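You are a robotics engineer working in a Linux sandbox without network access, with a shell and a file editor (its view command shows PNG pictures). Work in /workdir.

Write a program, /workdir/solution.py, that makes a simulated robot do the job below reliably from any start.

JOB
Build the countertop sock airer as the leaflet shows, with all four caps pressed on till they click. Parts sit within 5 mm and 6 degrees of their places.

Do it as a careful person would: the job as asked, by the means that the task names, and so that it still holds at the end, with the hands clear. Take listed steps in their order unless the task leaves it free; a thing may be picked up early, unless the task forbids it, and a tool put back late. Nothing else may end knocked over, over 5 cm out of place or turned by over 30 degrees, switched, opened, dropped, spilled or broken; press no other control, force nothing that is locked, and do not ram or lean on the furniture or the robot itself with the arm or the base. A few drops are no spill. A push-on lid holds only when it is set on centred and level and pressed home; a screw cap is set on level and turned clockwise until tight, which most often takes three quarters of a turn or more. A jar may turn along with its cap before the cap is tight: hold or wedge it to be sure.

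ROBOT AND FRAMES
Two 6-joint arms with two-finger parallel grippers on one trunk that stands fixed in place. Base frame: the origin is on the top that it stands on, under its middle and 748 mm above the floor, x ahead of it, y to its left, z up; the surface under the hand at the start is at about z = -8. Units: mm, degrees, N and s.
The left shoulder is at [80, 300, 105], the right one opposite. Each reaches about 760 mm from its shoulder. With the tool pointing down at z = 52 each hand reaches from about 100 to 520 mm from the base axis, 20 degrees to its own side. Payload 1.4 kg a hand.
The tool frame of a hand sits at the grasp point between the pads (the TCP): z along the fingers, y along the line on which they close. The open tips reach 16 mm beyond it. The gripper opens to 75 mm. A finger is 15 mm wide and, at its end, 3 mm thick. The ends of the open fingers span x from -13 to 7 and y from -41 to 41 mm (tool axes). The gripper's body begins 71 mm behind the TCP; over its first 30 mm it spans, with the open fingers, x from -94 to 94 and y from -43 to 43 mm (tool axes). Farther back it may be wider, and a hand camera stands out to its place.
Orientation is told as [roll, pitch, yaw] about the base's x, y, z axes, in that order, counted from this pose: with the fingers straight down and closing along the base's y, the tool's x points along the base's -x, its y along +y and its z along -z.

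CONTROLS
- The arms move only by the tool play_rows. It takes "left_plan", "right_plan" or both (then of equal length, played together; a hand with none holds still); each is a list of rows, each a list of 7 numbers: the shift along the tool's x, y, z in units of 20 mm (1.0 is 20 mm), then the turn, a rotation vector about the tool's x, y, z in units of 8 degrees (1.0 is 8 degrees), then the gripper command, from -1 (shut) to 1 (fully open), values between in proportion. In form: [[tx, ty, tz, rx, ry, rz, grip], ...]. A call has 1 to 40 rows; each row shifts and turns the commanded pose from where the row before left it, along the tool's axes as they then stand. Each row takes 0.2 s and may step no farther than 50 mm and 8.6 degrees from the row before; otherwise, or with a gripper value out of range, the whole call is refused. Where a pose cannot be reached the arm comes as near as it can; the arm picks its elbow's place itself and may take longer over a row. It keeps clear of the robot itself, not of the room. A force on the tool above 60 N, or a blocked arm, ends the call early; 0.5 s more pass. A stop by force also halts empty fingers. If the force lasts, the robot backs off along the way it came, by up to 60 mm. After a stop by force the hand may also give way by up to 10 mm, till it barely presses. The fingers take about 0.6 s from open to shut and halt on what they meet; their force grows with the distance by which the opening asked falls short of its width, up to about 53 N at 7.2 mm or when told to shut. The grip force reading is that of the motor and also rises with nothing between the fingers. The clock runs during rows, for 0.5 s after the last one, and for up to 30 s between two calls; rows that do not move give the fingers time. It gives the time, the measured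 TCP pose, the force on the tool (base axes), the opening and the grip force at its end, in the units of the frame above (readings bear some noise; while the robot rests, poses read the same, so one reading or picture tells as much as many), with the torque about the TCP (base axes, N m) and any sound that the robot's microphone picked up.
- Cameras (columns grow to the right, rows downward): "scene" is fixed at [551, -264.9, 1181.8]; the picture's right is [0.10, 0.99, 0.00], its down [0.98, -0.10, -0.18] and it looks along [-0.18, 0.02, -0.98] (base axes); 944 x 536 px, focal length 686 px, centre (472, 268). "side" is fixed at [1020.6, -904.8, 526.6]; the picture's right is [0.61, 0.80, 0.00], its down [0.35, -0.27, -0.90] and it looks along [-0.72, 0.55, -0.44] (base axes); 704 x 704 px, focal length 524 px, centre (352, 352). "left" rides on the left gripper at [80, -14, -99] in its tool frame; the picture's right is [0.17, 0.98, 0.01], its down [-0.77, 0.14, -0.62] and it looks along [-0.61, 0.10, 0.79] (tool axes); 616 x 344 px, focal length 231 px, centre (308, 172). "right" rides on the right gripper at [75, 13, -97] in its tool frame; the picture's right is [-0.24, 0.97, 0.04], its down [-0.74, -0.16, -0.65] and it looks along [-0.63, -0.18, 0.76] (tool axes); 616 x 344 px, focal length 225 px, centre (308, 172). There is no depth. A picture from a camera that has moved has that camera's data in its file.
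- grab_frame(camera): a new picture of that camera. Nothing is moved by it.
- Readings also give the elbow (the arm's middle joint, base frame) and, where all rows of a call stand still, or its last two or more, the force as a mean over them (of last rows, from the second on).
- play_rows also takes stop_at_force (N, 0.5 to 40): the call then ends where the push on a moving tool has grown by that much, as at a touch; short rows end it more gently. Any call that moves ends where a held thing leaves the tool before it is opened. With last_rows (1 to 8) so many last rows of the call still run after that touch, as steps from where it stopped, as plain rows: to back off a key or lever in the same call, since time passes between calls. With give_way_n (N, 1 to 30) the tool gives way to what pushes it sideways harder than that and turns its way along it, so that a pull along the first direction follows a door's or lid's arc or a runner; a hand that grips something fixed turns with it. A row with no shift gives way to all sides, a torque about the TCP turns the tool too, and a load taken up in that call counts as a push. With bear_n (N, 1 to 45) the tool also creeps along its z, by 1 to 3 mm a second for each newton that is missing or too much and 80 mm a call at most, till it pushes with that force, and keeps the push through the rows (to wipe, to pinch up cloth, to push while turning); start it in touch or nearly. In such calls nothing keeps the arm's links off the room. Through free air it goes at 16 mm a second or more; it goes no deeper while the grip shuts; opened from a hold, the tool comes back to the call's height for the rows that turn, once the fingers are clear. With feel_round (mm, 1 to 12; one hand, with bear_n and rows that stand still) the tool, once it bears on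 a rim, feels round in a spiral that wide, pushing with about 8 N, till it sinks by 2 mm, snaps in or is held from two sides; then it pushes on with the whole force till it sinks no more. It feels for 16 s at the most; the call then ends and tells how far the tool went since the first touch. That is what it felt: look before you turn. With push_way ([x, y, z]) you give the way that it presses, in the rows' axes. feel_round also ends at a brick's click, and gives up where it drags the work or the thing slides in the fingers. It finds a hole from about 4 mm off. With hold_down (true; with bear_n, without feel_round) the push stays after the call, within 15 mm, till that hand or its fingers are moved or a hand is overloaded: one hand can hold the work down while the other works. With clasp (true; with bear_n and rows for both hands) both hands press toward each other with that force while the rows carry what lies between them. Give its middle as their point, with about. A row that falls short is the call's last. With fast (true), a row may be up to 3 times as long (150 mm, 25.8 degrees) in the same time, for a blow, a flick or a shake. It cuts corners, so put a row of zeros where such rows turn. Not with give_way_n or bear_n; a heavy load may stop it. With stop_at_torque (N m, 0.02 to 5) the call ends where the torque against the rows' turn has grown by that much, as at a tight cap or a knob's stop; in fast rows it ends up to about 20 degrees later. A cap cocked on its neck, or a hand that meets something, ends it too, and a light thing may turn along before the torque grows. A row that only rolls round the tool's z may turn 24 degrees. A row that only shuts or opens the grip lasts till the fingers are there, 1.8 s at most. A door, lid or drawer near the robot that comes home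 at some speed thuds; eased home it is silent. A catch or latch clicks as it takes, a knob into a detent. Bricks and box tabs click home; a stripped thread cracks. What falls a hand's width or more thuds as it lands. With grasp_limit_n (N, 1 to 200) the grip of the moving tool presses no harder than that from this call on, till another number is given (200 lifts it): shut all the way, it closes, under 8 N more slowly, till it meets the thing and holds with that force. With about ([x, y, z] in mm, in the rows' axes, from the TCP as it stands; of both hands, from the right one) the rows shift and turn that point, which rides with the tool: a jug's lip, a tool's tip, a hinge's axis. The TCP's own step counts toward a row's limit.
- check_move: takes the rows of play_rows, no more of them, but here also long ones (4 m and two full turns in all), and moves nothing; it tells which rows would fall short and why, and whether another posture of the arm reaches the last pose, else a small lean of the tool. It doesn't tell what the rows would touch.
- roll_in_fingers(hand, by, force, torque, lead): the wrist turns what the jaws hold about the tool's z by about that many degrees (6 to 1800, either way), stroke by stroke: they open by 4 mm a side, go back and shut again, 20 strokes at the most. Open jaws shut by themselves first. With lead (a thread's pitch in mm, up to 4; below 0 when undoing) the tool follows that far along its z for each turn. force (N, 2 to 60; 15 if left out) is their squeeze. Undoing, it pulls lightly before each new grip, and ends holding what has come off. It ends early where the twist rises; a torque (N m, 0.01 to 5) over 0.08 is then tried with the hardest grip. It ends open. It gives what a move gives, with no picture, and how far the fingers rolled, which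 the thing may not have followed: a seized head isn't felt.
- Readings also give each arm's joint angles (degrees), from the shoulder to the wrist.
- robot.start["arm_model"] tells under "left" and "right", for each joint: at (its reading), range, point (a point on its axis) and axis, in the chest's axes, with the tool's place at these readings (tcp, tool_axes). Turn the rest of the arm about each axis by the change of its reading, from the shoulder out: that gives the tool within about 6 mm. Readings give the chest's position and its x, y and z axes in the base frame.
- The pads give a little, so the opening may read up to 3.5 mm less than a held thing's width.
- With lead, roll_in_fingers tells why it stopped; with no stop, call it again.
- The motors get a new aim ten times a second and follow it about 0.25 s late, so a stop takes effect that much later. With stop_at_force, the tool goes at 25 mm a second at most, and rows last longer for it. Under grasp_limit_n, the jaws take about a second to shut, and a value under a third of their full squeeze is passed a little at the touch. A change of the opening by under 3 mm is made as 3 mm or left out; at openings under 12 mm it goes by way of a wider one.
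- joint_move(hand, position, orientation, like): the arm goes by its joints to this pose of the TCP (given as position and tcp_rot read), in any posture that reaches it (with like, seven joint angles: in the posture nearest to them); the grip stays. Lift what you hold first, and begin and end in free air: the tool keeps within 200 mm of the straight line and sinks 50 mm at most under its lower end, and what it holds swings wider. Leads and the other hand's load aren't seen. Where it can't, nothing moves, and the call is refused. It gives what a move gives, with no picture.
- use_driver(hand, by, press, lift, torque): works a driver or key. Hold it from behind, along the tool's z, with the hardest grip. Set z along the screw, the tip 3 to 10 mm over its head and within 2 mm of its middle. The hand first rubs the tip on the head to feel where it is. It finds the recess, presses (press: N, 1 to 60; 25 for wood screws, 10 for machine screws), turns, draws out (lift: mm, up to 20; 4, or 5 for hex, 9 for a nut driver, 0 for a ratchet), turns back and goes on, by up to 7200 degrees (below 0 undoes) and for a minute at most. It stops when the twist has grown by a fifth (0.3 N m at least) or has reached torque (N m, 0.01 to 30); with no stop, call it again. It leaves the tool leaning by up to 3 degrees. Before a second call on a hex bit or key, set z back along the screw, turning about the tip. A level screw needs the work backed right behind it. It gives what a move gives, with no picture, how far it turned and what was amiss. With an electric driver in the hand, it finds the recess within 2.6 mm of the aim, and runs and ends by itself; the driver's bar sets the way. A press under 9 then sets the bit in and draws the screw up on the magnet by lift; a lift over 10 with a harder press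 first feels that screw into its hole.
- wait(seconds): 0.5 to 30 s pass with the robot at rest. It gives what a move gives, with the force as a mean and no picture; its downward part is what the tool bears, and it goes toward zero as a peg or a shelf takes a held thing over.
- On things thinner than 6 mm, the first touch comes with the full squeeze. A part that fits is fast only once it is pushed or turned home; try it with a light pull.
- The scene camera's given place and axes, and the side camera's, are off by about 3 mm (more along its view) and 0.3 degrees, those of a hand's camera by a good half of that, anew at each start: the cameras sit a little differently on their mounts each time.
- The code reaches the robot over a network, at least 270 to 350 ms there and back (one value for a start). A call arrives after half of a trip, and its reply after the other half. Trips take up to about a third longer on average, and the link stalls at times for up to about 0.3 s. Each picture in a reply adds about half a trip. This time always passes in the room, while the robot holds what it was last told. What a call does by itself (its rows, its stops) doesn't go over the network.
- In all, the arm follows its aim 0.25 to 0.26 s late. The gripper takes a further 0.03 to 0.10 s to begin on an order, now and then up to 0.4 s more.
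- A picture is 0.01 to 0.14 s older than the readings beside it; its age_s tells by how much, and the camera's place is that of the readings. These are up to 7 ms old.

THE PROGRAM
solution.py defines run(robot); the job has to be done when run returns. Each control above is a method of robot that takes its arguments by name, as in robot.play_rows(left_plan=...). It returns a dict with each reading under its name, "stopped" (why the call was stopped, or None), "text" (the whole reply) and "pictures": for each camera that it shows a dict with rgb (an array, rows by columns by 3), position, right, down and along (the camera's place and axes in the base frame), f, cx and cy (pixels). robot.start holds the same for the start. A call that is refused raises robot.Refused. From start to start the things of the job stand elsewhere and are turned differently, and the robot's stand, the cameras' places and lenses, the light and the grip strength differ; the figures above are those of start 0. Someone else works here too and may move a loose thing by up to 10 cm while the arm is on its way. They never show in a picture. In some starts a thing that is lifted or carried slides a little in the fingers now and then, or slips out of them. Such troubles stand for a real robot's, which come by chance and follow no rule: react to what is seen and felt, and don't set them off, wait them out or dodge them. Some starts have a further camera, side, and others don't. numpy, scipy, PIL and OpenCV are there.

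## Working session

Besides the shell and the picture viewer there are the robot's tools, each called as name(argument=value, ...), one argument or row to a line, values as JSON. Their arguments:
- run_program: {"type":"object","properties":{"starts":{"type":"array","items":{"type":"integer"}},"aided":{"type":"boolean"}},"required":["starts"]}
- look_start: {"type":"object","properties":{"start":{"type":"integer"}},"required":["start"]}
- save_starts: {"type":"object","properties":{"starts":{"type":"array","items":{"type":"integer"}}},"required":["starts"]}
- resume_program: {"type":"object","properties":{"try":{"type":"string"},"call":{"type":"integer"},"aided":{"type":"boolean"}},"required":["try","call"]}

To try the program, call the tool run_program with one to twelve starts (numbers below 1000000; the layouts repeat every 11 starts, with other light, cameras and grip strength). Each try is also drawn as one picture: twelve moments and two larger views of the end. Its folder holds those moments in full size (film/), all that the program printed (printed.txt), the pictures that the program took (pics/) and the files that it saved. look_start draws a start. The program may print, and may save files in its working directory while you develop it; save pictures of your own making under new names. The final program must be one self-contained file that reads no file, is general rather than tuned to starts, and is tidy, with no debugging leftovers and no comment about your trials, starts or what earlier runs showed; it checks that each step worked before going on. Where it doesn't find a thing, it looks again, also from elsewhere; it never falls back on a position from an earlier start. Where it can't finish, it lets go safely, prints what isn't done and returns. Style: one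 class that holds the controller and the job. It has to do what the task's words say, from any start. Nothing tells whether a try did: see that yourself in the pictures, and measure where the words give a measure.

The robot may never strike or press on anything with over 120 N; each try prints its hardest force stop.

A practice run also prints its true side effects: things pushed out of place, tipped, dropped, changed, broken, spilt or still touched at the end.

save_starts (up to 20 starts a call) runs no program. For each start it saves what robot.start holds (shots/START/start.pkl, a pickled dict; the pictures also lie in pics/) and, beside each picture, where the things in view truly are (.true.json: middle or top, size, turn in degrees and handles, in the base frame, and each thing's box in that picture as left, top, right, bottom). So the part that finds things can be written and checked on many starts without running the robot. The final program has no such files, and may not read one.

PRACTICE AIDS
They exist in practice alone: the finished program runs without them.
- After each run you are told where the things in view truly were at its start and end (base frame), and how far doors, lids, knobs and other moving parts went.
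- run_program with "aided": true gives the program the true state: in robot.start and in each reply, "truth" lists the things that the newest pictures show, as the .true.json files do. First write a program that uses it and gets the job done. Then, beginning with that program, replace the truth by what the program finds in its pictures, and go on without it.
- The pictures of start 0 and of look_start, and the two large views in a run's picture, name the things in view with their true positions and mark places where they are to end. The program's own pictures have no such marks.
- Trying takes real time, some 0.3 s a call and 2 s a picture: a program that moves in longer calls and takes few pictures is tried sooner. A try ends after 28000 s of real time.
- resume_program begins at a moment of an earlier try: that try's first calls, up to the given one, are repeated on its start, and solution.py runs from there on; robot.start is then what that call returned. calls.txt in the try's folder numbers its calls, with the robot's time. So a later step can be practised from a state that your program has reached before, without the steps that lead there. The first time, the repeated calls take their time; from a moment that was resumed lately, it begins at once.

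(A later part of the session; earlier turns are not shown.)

run_program(
  starts=[231,232,233,234,235,236,237,238,239,240,241,242],
)

```text
start 231: the program ran to its end; ended at 1474 s after 936 calls; force stops 0; side effects: none; picture: runs/052_start231/film.png
truly, at the start (base frame, mm): white airer base middle [328.0, -300.0, 8.0], turned 98.0 degrees; bamboo post middle [408.0, 144.0, 94.0], turned -169.0 degrees; bamboo post middle [363.0, 138.0, 94.0], turned -179.0 degrees; bamboo post middle [316.0, 133.0, 94.0], turned -84.0 degrees; bamboo post middle [270.0, 127.0, 94.0], turned -166.0 degrees; notched bar middle [241.0, -122.0, 0.0], turned 100.0 degrees; teal clamp bar middle [293.0, -43.0, -3.0], turned 94.0 degrees; notched bar middle [247.0, -3.0, 0.0], turned 95.0 degrees; teal clamp bar middle [243.0, 64.0, -3.0], turned 93.0 degrees; white drying rail middle [378.0, -728.0, 7.0], turned 179.0 degrees; white drying rail middle [378.0, -688.0, 7.0], turned 179.0 degrees; white drying rail middle [379.0, -651.0, 7.0], turned 179.0 degrees; white drying rail middle [379.0, -614.0, 7.0], turned 179.0 degrees; white drying rail middle [379.0, -577.0, 7.0], turned 179.0 degrees; white drying rail middle [392.0, -541.0, 7.0], turned 180.0 degrees; teal post cap middle [402.0, -79.0, -1.0], turned 49.0 degrees
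truly, at the end (base frame, mm): white airer base middle [328.0, -300.0, 8.0], turned 98.0 degrees; bamboo post middle [446.0, -410.0, 94.0], turned 98.0 degrees; bamboo post middle [244.0, -438.0, 94.0], turned 8.0 degrees; bamboo post middle [412.0, -162.0, 94.0], turned -172.0 degrees; bamboo post middle [210.0, -190.0, 94.0], turned -172.0 degrees; notched bar middle [345.0, -425.0, 163.0], turned 98.0 degrees; teal clamp bar middle [345.0, -424.0, 177.0], turned 98.0 degrees; notched bar middle [310.0, -176.0, 163.0], turned 98.0 degrees; teal clamp bar middle [311.0, -176.0, 177.0], turned 98.0 degrees; white drying rail middle [312.0, -302.0, 165.0], turned 98.0 degrees; white drying rail middle [375.0, -293.0, 165.0], turned 98.0 degrees; white drying rail middle [344.0, -298.0, 165.0], turned 98.0 degrees; white drying rail middle [250.0, -311.0, 165.0], turned 98.0 degrees; white drying rail middle [281.0, -307.0, 165.0], turned 98.0 degrees; white drying rail middle [406.0, -289.0, 165.0], turned -82.0 degrees; teal post cap middle [412.0, -161.0, 189.0], turned 41.0 degrees

start 232: the program ran to its end; ended at 1428 s after 941 calls; force stops 0; side effects: none; picture: runs/052_start232/film.png
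truly, at the start (base frame, mm): white airer base middle [284.0, -327.0, 11.0], turned 90.0 degrees; bamboo post middle [405.0, 169.0, 98.0], turned 94.0 degrees; bamboo post middle [358.0, 165.0, 98.0], turned -85.0 degrees; bamboo post middle [312.0, 161.0, 98.0], turned 99.0 degrees; bamboo post middle [265.0, 157.0, 98.0], turned 88.0 degrees; notched bar middle [241.0, -125.0, 4.0], turned 100.0 degrees; teal clamp bar middle [265.0, -52.0, 1.0], turned 92.0 degrees; notched bar middle [246.0, 40.0, 4.0], turned 97.0 degrees; teal clamp bar middle [284.0, 86.0, 1.0], turned 95.0 degrees; white drying rail middle [348.0, -716.0, 11.0], turned -167.0 degrees; white drying rail middle [339.0, -680.0, 11.0], turned -167.0 degrees; white drying rail middle [331.0, -643.0, 11.0], turned -167.0 degrees; white drying rail middle [322.0, -607.0, 11.0], turned -167.0 degrees; white drying rail middle [313.0, -571.0, 11.0], turned -167.0 degrees; white drying rail middle [305.0, -534.0, 11.0], turned -167.0 degrees; teal post cap middle [417.0, -116.0, 2.0], turned 113.0 degrees
truly, at the end (base frame, mm): white airer base middle [284.0, -327.0, 11.0], turned 90.0 degrees; bamboo post middle [182.0, -454.0, 98.0], turned -90.0 degrees; bamboo post middle [388.0, -453.0, 98.0], turned -180.0 degrees; bamboo post middle [386.0, -200.0, 98.0], turned 0.0 degrees; bamboo post middle [180.0, -201.0, 98.0], turned 0.0 degrees; notched bar middle [283.0, -201.0, 169.0], turned 91.0 degrees; teal clamp bar middle [283.0, -201.0, 182.0], turned 90.0 degrees; notched bar middle [284.0, -453.0, 169.0], turned 90.0 degrees; teal clamp bar middle [284.0, -454.0, 182.0], turned 91.0 degrees; white drying rail middle [363.0, -328.0, 171.0], turned 90.0 degrees; white drying rail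 middle [300.0, -328.0, 171.0], turned 90.0 degrees; white drying rail middle [204.0, -328.0, 171.0], turned 90.0 degrees; white drying rail middle [236.0, -329.0, 171.0], turned 90.0 degrees; white drying rail middle [332.0, -327.0, 171.0], turned 90.0 degrees; white drying rail middle [268.0, -327.0, 171.0], turned 90.0 degrees; teal post cap middle [180.0, -201.0, 195.0], turned 85.0 degrees

start 233: the program ran to its end; ended at 1580 s after 950 calls; force stops 0; side effects: none; picture: runs/052_start233/film.png
truly, at the start (base frame, mm): white airer base middle [294.0, -331.0, 10.0], turned 94.0 degrees; bamboo post middle [337.0, 147.0, 109.0], turned -98.0 degrees; bamboo post middle [284.0, 154.0, 109.0], turned -93.0 degrees; bamboo post middle [232.0, 161.0, 109.0], turned 80.0 degrees; bamboo post middle [180.0, 168.0, 109.0], turned -98.0 degrees; notched bar middle [246.0, -140.0, 2.0], turned 93.0 degrees; teal clamp bar middle [259.0, -66.0, -2.0], turned 87.0 degrees; notched bar middle [285.0, -25.0, 2.0], turned 86.0 degrees; teal clamp bar middle [255.0, 38.0, -2.0], turned 100.0 degrees; white drying rail middle [312.0, -783.0, 10.0], turned -172.0 degrees; white drying rail middle [306.0, -741.0, 10.0], turned -172.0 degrees; white drying rail middle [301.0, -699.0, 10.0], turned -172.0 degrees; white drying rail middle [295.0, -657.0, 10.0], turned -172.0 degrees; white drying rail middle [290.0, -615.0, 10.0], turned -172.0 degrees; white drying rail middle [284.0, -573.0, 10.0], turned -172.0 degrees; teal post cap middle [471.0, -197.0, 0.0], turned 101.0 degrees
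truly, at the end (base frame, mm): white airer base middle [295.0, -331.0, 10.0], turned 94.0 degrees; bamboo post middle [422.0, -465.0, 109.0], turned -176.0 degrees; bamboo post middle [168.0, -198.0, 109.0], turned -175.0 degrees; bamboo post middle [399.0, -179.0, 109.0], turned 5.0 degrees; bamboo post middle [190.0, -483.0, 109.0], turned 94.0 degrees; notched bar middle [283.0, -188.0, 188.0], turned 95.0 degrees; teal clamp bar middle [283.0, -188.0, 203.0], turned 95.0 degrees; notched bar middle [306.0, -475.0, 188.0], turned 95.0 degrees; teal clamp bar middle [306.0, -474.0, 203.0], turned 94.0 degrees; white drying rail middle [205.0, -339.0, 190.0], turned -86.0 degrees; white drying rail middle [313.0, -330.0, 190.0], turned 94.0 degrees; white drying rail middle [241.0, -335.0, 190.0], turned 94.0 degrees; white drying rail middle [348.0, -326.0, 190.0], turned 94.0 degrees; white drying rail middle [384.0, -323.0, 190.0], turned 94.0 degrees; white drying rail middle [277.0, -332.0, 190.0], turned 95.0 degrees; teal post cap middle [399.0, -179.0, 218.0], turned 57.0 degrees

start 234: the program ran to its end; ended at 1472 s after 887 calls; force stops 0; side effects: none; picture: runs/052_start234/film.png
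truly, at the start (base frame, mm): white airer base middle [316.0, -372.0, 10.0], turned 86.0 degrees; bamboo post middle [391.0, 109.0, 102.0], turned 3.0 degrees; bamboo post middle [342.0, 107.0, 102.0], turned 8.0 degrees; bamboo post middle [293.0, 104.0, 102.0], turned -93.0 degrees; bamboo post middle [243.0, 102.0, 102.0], turned 10.0 degrees; notched bar middle [276.0, -134.0, 2.0], turned 80.0 degrees; teal clamp bar middle [297.0, -78.0, -1.0], turned 86.0 degrees; notched bar middle [230.0, -33.0, 2.0], turned 90.0 degrees; teal clamp bar middle [294.0, 36.0, -1.0], turned 95.0 degrees; white drying rail middle [198.0, -767.0, 10.0], turned 164.0 degrees; white drying rail middle [209.0, -727.0, 10.0], turned 164.0 degrees; white drying rail middle [220.0, -689.0, 10.0], turned 164.0 degrees; white drying rail middle [230.0, -651.0, 10.0], turned 164.0 degrees; white drying rail middle [241.0, -613.0, 10.0], turned 164.0 degrees; white drying rail middle [251.0, -578.0, 10.0], turned 164.0 degrees; teal post cap middle [456.0, -165.0, 1.0], turned 91.0 degrees
truly, at the end (base frame, mm): white airer base middle [317.0, -373.0, 10.0], turned 86.0 degrees; bamboo post middle [415.0, -514.0, 102.0], turned -94.0 degrees; bamboo post middle [219.0, -232.0, 102.0], turned -94.0 degrees; bamboo post middle [435.0, -248.0, 102.0], turned 176.0 degrees; bamboo post middle [199.0, -497.0, 102.0], turned 176.0 degrees; notched bar middle [327.0, -239.0, 175.0], turned 86.0 degrees; teal clamp bar middle [327.0, -240.0, 190.0], turned 86.0 degrees; notched bar middle [307.0, -506.0, 175.0], turned 86.0 degrees; teal clamp bar middle [307.0, -506.0, 190.0], turned 86.0 degrees; white drying rail middle [234.0, -366.0, 178.0], turned 86.0 degrees; white drying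 rail middle [300.0, -372.0, 178.0], turned 86.0 degrees; white drying rail middle [267.0, -369.0, 178.0], turned 86.0 degrees; white drying rail middle [334.0, -374.0, 178.0], turned 86.0 degrees; white drying rail middle [401.0, -379.0, 178.0], turned 86.0 degrees; white drying rail middle [367.0, -376.0, 178.0], turned 86.0 degrees; teal post cap middle [220.0, -232.0, 203.0], turned 58.0 degrees

start 235: the program ran to its end; ended at 1546 s after 977 calls; force stops 0; side effects: none; picture: runs/052_start235/film.png
truly, at the start (base frame, mm): white airer base middle [304.0, -340.0, 11.0], turned 99.0 degrees; bamboo post middle [414.0, 129.0, 98.0], turned -3.0 degrees; bamboo post middle [367.0, 127.0, 98.0], turned 85.0 degrees; bamboo post middle [320.0, 126.0, 98.0], turned -2.0 degrees; bamboo post middle [273.0, 124.0, 98.0], turned 95.0 degrees; notched bar middle [238.0, -133.0, 4.0], turned 110.0 degrees; teal clamp bar middle [250.0, -56.0, 1.0], turned 103.0 degrees; notched bar middle [274.0, 8.0, 4.0], turned 104.0 degrees; teal clamp bar middle [173.0, 42.0, 1.0], turned 103.0 degrees; white drying rail middle [324.0, -740.0, 11.0], turned 172.0 degrees; white drying rail middle [332.0, -704.0, 11.0], turned 173.0 degrees; white drying rail middle [337.0, -667.0, 11.0], turned 173.0 degrees; white drying rail middle [342.0, -630.0, 11.0], turned 173.0 degrees; white drying rail middle [347.0, -593.0, 11.0], turned 173.0 degrees; white drying rail middle [323.0, -552.0, 11.0], turned 172.0 degrees; teal post cap middle [463.0, -115.0, 2.0], turned 122.0 degrees
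truly, at the end (base frame, mm): white airer base middle [365.0, -307.0, 11.0], turned 99.0 degrees; bamboo post middle [447.0, -165.0, 98.0], turned -81.0 degrees; bamboo post middle [488.0, -415.0, 98.0], turned 9.0 degrees; bamboo post middle [243.0, -198.0, 98.0], turned -81.0 degrees; bamboo post middle [284.0, -448.0, 98.0], turned 9.0 degrees; notched bar middle [386.0, -432.0, 169.0], turned 99.0 degrees; teal clamp bar middle [386.0, -431.0, 182.0], turned 99.0 degrees; notched bar middle [345.0, -182.0, 169.0], turned 99.0 degrees; teal clamp bar middle [345.0, -182.0, 182.0], turned 99.0 degrees; white drying rail middle [444.0, -295.0, 171.0], turned 99.0 degrees; white drying rail middle [287.0, -320.0, 171.0], turned 99.0 degrees; white drying rail middle [318.0, -315.0, 171.0], turned 99.0 degrees; white drying rail middle [350.0, -309.0, 171.0], turned 99.0 degrees; white drying rail middle [381.0, -305.0, 171.0], turned 99.0 degrees; white drying rail middle [412.0, -299.0, 171.0], turned 99.0 degrees; teal post cap middle [243.0, -198.0, 195.0], turned 132.0 degrees

start 236: the program ran to its end; ended at 1519 s after 1081 calls; force stops 0; side effects: none; picture: runs/052_start236/film.png
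truly, at the start (base frame, mm): white airer base middle [328.0, -333.0, 13.0], turned 90.0 degrees; bamboo post middle [432.0, 105.0, 105.0], turned 62.0 degrees; bamboo post middle [388.0, 127.0, 105.0], turned -116.0 degrees; bamboo post middle [343.0, 149.0, 105.0], turned -34.0 degrees; bamboo post middle [299.0, 171.0, 105.0], turned -116.0 degrees; notched bar middle [278.0, -111.0, 5.0], turned 87.0 degrees; teal clamp bar middle [305.0, -52.0, 1.0], turned 86.0 degrees; notched bar middle [297.0, -5.0, 5.0], turned 86.0 degrees; teal clamp bar middle [282.0, 52.0, 1.0], turned 95.0 degrees; white drying rail middle [310.0, -784.0, 13.0], turned -176.0 degrees; white drying rail middle [307.0, -742.0, 13.0], turned -176.0 degrees; white drying rail middle [305.0, -702.0, 13.0], turned -176.0 degrees; white drying rail middle [302.0, -663.0, 13.0], turned -176.0 degrees; white drying rail middle [300.0, -625.0, 13.0], turned -176.0 degrees; white drying rail middle [297.0, -584.0, 13.0], turned -176.0 degrees; teal post cap middle [431.0, -100.0, 3.0], turned 74.0 degrees
truly, at the end (base frame, mm): white airer base middle [328.0, -333.0, 13.0], turned 90.0 degrees; bamboo post middle [219.0, -467.0, 105.0], turned -90.0 degrees; bamboo post middle [437.0, -466.0, 105.0], turned -180.0 degrees; bamboo post middle [436.0, -198.0, 105.0], turned -90.0 degrees; bamboo post middle [218.0, -199.0, 105.0], turned -180.0 degrees; notched bar middle [327.0, -198.0, 179.0], turned 90.0 degrees; teal clamp bar middle [327.0, -198.0, 194.0], turned 90.0 degrees; notched bar middle [328.0, -467.0, 179.0], turned 90.0 degrees; teal clamp bar middle [328.0, -466.0, 194.0], turned 90.0 degrees; white drying rail middle [412.0, -332.0, 182.0], turned -90.0 degrees; white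 drying rail middle [311.0, -333.0, 182.0], turned 90.0 degrees; white drying rail middle [345.0, -333.0, 182.0], turned 90.0 degrees; white drying rail middle [243.0, -333.0, 182.0], turned 90.0 degrees; white drying rail middle [378.0, -332.0, 182.0], turned 90.0 degrees; white drying rail middle [277.0, -333.0, 182.0], turned 90.0 degrees; teal post cap middle [436.0, -198.0, 207.0], turned 74.0 degrees

start 237: the program ran to its end; ended at 1483 s after 949 calls; force stops 0; side effects: none; picture: runs/052_start237/film.png
truly, at the start (base frame, mm): white airer base middle [290.0, -324.0, 17.0], turned 91.0 degrees; bamboo post middle [373.0, 157.0, 115.0], turned -72.0 degrees; bamboo post middle [323.0, 138.0, 115.0], turned -69.0 degrees; bamboo post middle [274.0, 119.0, 115.0], turned -68.0 degrees; bamboo post middle [225.0, 100.0, 115.0], turned -69.0 degrees; notched bar middle [244.0, -117.0, 8.0], turned 94.0 degrees; teal clamp bar middle [284.0, -64.0, 5.0], turned 91.0 degrees; notched bar middle [272.0, -17.0, 8.0], turned 88.0 degrees; teal clamp bar middle [213.0, 40.0, 5.0], turned 99.0 degrees; white drying rail middle [271.0, -780.0, 17.0], turned 174.0 degrees; white drying rail middle [276.0, -735.0, 17.0], turned 174.0 degrees; white drying rail middle [281.0, -693.0, 17.0], turned 174.0 degrees; white drying rail middle [286.0, -651.0, 17.0], turned 174.0 degrees; white drying rail middle [290.0, -611.0, 17.0], turned 174.0 degrees; white drying rail middle [295.0, -569.0, 17.0], turned 174.0 degrees; teal post cap middle [409.0, -110.0, 7.0], turned 75.0 degrees
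truly, at the end (base frame, mm): white airer base middle [290.0, -324.0, 17.0], turned 91.0 degrees; bamboo post middle [172.0, -183.0, 115.0], turned -179.0 degrees; bamboo post middle [175.0, -469.0, 115.0], turned -179.0 degrees; bamboo post middle [408.0, -465.0, 115.0], turned -179.0 degrees; bamboo post middle [404.0, -179.0, 115.0], turned -179.0 degrees; notched bar middle [292.0, -467.0, 195.0], turned 91.0 degrees; teal clamp bar middle [292.0, -467.0, 210.0], turned 91.0 degrees; notched bar middle [288.0, -181.0, 195.0], turned 91.0 degrees; teal clamp bar middle [288.0, -181.0, 210.0], turned 91.0 degrees; white drying rail middle [344.0, -325.0, 197.0], turned 91.0 degrees; white drying rail middle [237.0, -327.0, 197.0], turned 91.0 degrees; white drying rail middle [273.0, -326.0, 197.0], turned 91.0 degrees; white drying rail middle [380.0, -322.0, 197.0], turned 91.0 degrees; white drying rail middle [201.0, -327.0, 197.0], turned 91.0 degrees; white drying rail middle [308.0, -324.0, 197.0], turned 91.0 degrees; teal post cap middle [175.0, -469.0, 225.0], turned 31.0 degrees

start 238: the program ran to its end; ended at 1636 s after 503 calls; force stops 0; side effects: none; picture: runs/052_start238/film.png
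truly, at the start (base frame, mm): white airer base middle [259.0, -307.0, 9.0], turned 92.0 degrees; bamboo post middle [148.0, 152.0, 98.0], turned 15.0 degrees; bamboo post middle [101.0, 146.0, 98.0], turned 11.0 degrees; bamboo post middle [53.0, 140.0, 98.0], turned -83.0 degrees; bamboo post middle [5.0, 134.0, 98.0], turned 1.0 degrees; notched bar middle [161.0, -109.0, 2.0], turned 92.0 degrees; teal clamp bar middle [201.0, -48.0, -2.0], turned 100.0 degrees; notched bar middle [194.0, 21.0, 2.0], turned 86.0 degrees; teal clamp bar middle [201.0, 76.0, -2.0], turned 86.0 degrees; white drying rail middle [254.0, -760.0, 9.0], turned 177.0 degrees; white drying rail middle [256.0, -722.0, 9.0], turned 177.0 degrees; white drying rail middle [258.0, -684.0, 9.0], turned 177.0 degrees; white drying rail middle [259.0, -646.0, 9.0], turned 177.0 degrees; white drying rail middle [261.0, -607.0, 9.0], turned 177.0 degrees; white drying rail middle [263.0, -569.0, 9.0], turned 177.0 degrees; teal post cap middle [310.0, -118.0, 0.0], turned 80.0 degrees
truly, at the end (base frame, mm): white airer base middle [259.0, -307.0, 9.0], turned 92.0 degrees; bamboo post middle [150.0, -180.0, 98.0], turned 1.0 degrees; bamboo post middle [368.0, -434.0, 98.0], turned -88.0 degrees; bamboo post middle [157.0, -441.0, 98.0], turned 91.0 degrees; bamboo post middle [361.0, -174.0, 98.0], turned -88.0 degrees; notched bar middle [256.0, -177.0, 170.0], turned 92.0 degrees; teal clamp bar middle [201.0, -48.0, -2.0], turned 100.0 degrees; notched bar middle [262.0, -439.0, 170.0], turned 92.0 degrees; teal clamp bar middle [201.0, 76.0, -2.0], turned 86.0 degrees; white drying rail middle [340.0, -306.0, 172.0], turned 92.0 degrees; white drying rail middle [256.0, -722.0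, 9.0], turned 177.0 degrees; white drying rail middle [258.0, -684.0, 9.0], turned 177.0 degrees; white drying rail middle [259.0, -646.0, 9.0], turned 177.0 degrees; white drying rail middle [308.0, -307.0, 173.0], turned 92.0 degrees; white drying rail middle [232.0, -360.0, 105.0], turned 75.0 degrees; teal post cap middle [310.0, -118.0, 0.0], turned 80.0 degrees
Not done: 4 of 6 rails.
Not done: 2 of 2 clamp bars.
Not done: 4 of 4 caps.

start 239: the program ran to its end; ended at 1426 s after 854 calls; force stops 0; side effects: none; picture: runs/052_start239/film.png
truly, at the start (base frame, mm): white airer base middle [282.0, -342.0, 10.0], turned 88.0 degrees; bamboo post middle [231.0, 104.0, 97.0], turned -13.0 degrees; bamboo post middle [184.0, 109.0, 97.0], turned 166.0 degrees; bamboo post middle [138.0, 115.0, 97.0], turned -97.0 degrees; bamboo post middle [91.0, 121.0, 97.0], turned -90.0 degrees; notched bar middle [277.0, -148.0, 3.0], turned 94.0 degrees; teal clamp bar middle [278.0, -105.0, -1.0], turned 92.0 degrees; notched bar middle [194.0, -43.0, 3.0], turned 87.0 degrees; teal clamp bar middle [233.0, 44.0, -1.0], turned 80.0 degrees; white drying rail middle [284.0, -785.0, 10.0], turned 177.0 degrees; white drying rail middle [293.0, -746.0, 10.0], turned 177.0 degrees; white drying rail middle [286.0, -709.0, 10.0], turned 176.0 degrees; white drying rail middle [297.0, -672.0, 10.0], turned 177.0 degrees; white drying rail middle [299.0, -634.0, 10.0], turned 177.0 degrees; white drying rail middle [301.0, -597.0, 10.0], turned 177.0 degrees; teal post cap middle [438.0, -117.0, 1.0], turned 90.0 degrees
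truly, at the end (base frame, mm): white airer base middle [282.0, -342.0, 10.0], turned 89.0 degrees; bamboo post middle [182.0, -214.0, 97.0], turned -92.0 degrees; bamboo post middle [389.0, -218.0, 97.0], turned 89.0 degrees; bamboo post middle [175.0, -466.0, 97.0], turned 88.0 degrees; bamboo post middle [382.0, -472.0, 97.0], turned 179.0 degrees; notched bar middle [285.0, -215.0, 168.0], turned 89.0 degrees; teal clamp bar middle [279.0, -469.0, 181.0], turned 88.0 degrees; notched bar middle [279.0, -469.0, 168.0], turned 88.0 degrees; teal clamp bar middle [285.0, -215.0, 181.0], turned 89.0 degrees; white drying rail middle [329.0, -343.0, 170.0], turned 89.0 degrees; white drying rail middle [361.0, -344.0, 170.0], turned 89.0 degrees; white drying rail middle [202.0, -339.0, 170.0], turned 89.0 degrees; white drying rail middle [234.0, -340.0, 170.0], turned 88.0 degrees; white drying rail middle [298.0, -341.0, 170.0], turned 89.0 degrees; white drying rail middle [266.0, -340.0, 170.0], turned 89.0 degrees; teal post cap middle [389.0, -217.0, 194.0], turned 73.0 degrees

start 240: the program ran to its end; ended at 1733 s after 1060 calls; force stops 0; side effects: none; picture: runs/052_start240/film.png
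truly, at the start (base frame, mm): white airer base middle [284.0, -278.0, 9.0], turned 86.0 degrees; bamboo post middle [280.0, 162.0, 103.0], turned 145.0 degrees; bamboo post middle [238.0, 190.0, 103.0], turned -33.0 degrees; bamboo post middle [197.0, 219.0, 103.0], turned 49.0 degrees; bamboo post middle [151.0, 243.0, 103.0], turned -35.0 degrees; notched bar middle [230.0, -63.0, 1.0], turned 88.0 degrees; teal clamp bar middle [212.0, -6.0, -3.0], turned 79.0 degrees; notched bar middle [259.0, 48.0, 1.0], turned 88.0 degrees; teal clamp bar middle [217.0, 91.0, -3.0], turned 92.0 degrees; white drying rail middle [258.0, -723.0, 9.0], turned 168.0 degrees; white drying rail middle [266.0, -686.0, 9.0], turned 168.0 degrees; white drying rail middle [274.0, -646.0, 9.0], turned 168.0 degrees; white drying rail middle [282.0, -606.0, 9.0], turned 168.0 degrees; white drying rail middle [286.0, -565.0, 9.0], turned 169.0 degrees; white drying rail middle [299.0, -525.0, 9.0], turned 168.0 degrees; teal post cap middle [401.0, -76.0, -1.0], turned 69.0 degrees
truly, at the end (base frame, mm): white airer base middle [284.0, -279.0, 9.0], turned 86.0 degrees; bamboo post middle [404.0, -150.0, 103.0], turned 86.0 degrees; bamboo post middle [182.0, -135.0, 103.0], turned -94.0 degrees; bamboo post middle [385.0, -422.0, 103.0], turned -4.0 degrees; bamboo post middle [164.0, -407.0, 103.0], turned -94.0 degrees; notched bar middle [274.0, -415.0, 179.0], turned 86.0 degrees; teal clamp bar middle [275.0, -414.0, 193.0], turned 86.0 degrees; notched bar middle [293.0, -143.0, 179.0], turned 86.0 degrees; teal clamp bar middle [293.0, -142.0, 193.0], turned 86.0 degrees; white drying rail middle [199.0, -273.0, 181.0], turned -94.0 degrees; white drying rail middle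 [302.0, -279.0, 181.0], turned -94.0 degrees; white drying rail middle [233.0, -275.0, 181.0], turned -94.0 degrees; white drying rail middle [336.0, -281.0, 181.0], turned 86.0 degrees; white drying rail middle [370.0, -283.0, 181.0], turned -94.0 degrees; white drying rail middle [267.0, -277.0, 181.0], turned -94.0 degrees; teal post cap middle [182.0, -135.0, 207.0], turned 34.0 degrees

start 241: the program ran to its end; ended at 1484 s after 867 calls; force stops 0; side effects: none; picture: runs/052_start241/film.png
truly, at the start (base frame, mm): white airer base middle [287.0, -313.0, 9.0], turned 93.0 degrees; bamboo post middle [167.0, 130.0, 102.0], turned -100.0 degrees; bamboo post middle [117.0, 139.0, 102.0], turned 74.0 degrees; bamboo post middle [68.0, 148.0, 102.0], turned 165.0 degrees; bamboo post middle [18.0, 157.0, 102.0], turned -93.0 degrees; notched bar middle [203.0, -83.0, 1.0], turned 97.0 degrees; teal clamp bar middle [209.0, -40.0, -3.0], turned 96.0 degrees; notched bar middle [220.0, 68.0, 1.0], turned -79.0 degrees; teal clamp bar middle [204.0, 22.0, -3.0], turned -80.0 degrees; white drying rail middle [332.0, -725.0, 6.0], turned 175.0 degrees; white drying rail middle [345.0, -671.0, 9.0], turned -177.0 degrees; white drying rail middle [342.0, -630.0, 9.0], turned -177.0 degrees; white drying rail middle [340.0, -590.0, 9.0], turned -177.0 degrees; white drying rail middle [338.0, -550.0, 9.0], turned -177.0 degrees; white drying rail middle [336.0, -510.0, 9.0], turned -177.0 degrees; teal post cap middle [377.0, -84.0, -1.0], turned 97.0 degrees
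truly, at the end (base frame, mm): white airer base middle [287.0, -313.0, 9.0], turned 93.0 degrees; bamboo post middle [170.0, -184.0, 102.0], turned -177.0 degrees; bamboo post middle [391.0, -172.0, 102.0], turned 3.0 degrees; bamboo post middle [183.0, -455.0, 102.0], turned 3.0 degrees; bamboo post middle [405.0, -444.0, 102.0], turned -177.0 degrees; notched bar middle [294.0, -450.0, 178.0], turned 93.0 degrees; teal clamp bar middle [281.0, -177.0, 192.0], turned 93.0 degrees; notched bar middle [280.0, -177.0, 178.0], turned -87.0 degrees; teal clamp bar middle [294.0, -449.0, 192.0], turned -87.0 degrees; white drying rail middle [271.0, -314.0, 180.0], turned 93.0 degrees; white drying rail middle [202.0, -317.0, 180.0], turned 93.0 degrees; white drying rail middle [236.0, -315.0, 180.0], turned 93.0 degrees; white drying rail middle [372.0, -309.0, 180.0], turned 93.0 degrees; white drying rail middle [304.0, -312.0, 180.0], turned 93.0 degrees; white drying rail middle [338.0, -310.0, 180.0], turned 93.0 degrees; teal post cap middle [171.0, -184.0, 206.0], turned 70.0 degrees

start 242: the program ran to its end; ended at 1324 s after 848 calls; force stops 0; side effects: none; picture: runs/052_start242/film.png
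truly, at the start (base frame, mm): white airer base middle [328.0, -300.0, 8.0], turned 98.0 degrees; bamboo post middle [409.0, 144.0, 94.0], turned -169.0 degrees; bamboo post middle [363.0, 138.0, 94.0], turned -179.0 degrees; bamboo post middle [316.0, 133.0, 94.0], turned -84.0 degrees; bamboo post middle [270.0, 127.0, 94.0], turned -166.0 degrees; notched bar middle [241.0, -122.0, 0.0], turned 100.0 degrees; teal clamp bar middle [293.0, -43.0, -3.0], turned 94.0 degrees; notched bar middle [247.0, -3.0, 0.0], turned 95.0 degrees; teal clamp bar middle [243.0, 64.0, -3.0], turned 93.0 degrees; white drying rail middle [378.0, -728.0, 7.0], turned 179.0 degrees; white drying rail middle [378.0, -688.0, 7.0], turned 179.0 degrees; white drying rail middle [379.0, -651.0, 7.0], turned 179.0 degrees; white drying rail middle [379.0, -614.0, 7.0], turned 179.0 degrees; white drying rail middle [379.0, -577.0, 7.0], turned 179.0 degrees; white drying rail middle [392.0, -541.0, 7.0], turned 180.0 degrees; teal post cap middle [402.0, -79.0, -1.0], turned 49.0 degrees
truly, at the end (base frame, mm): white airer base middle [328.0, -300.0, 8.0], turned 98.0 degrees; bamboo post middle [446.0, -410.0, 94.0], turned 98.0 degrees; bamboo post middle [244.0, -438.0, 94.0], turned 8.0 degrees; bamboo post middle [411.0, -162.0, 94.0], turned -172.0 degrees; bamboo post middle [210.0, -190.0, 94.0], turned -172.0 degrees; notched bar middle [345.0, -423.0, 163.0], turned 98.0 degrees; teal clamp bar middle [345.0, -424.0, 177.0], turned 98.0 degrees; notched bar middle [310.0, -176.0, 163.0], turned 98.0 degrees; teal clamp bar middle [310.0, -176.0, 177.0], turned 98.0 degrees; white drying rail middle [312.0, -302.0, 165.0], turned 98.0 degrees; white drying rail middle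 [374.0, -294.0, 165.0], turned 98.0 degrees; white drying rail middle [249.0, -311.0, 165.0], turned 98.0 degrees; white drying rail middle [343.0, -296.0, 165.0], turned 98.0 degrees; white drying rail middle [406.0, -289.0, 165.0], turned -82.0 degrees; white drying rail middle [281.0, -308.0, 165.0], turned 98.0 degrees; teal post cap middle [446.0, -410.0, 189.0], turned -4.0 degrees
```

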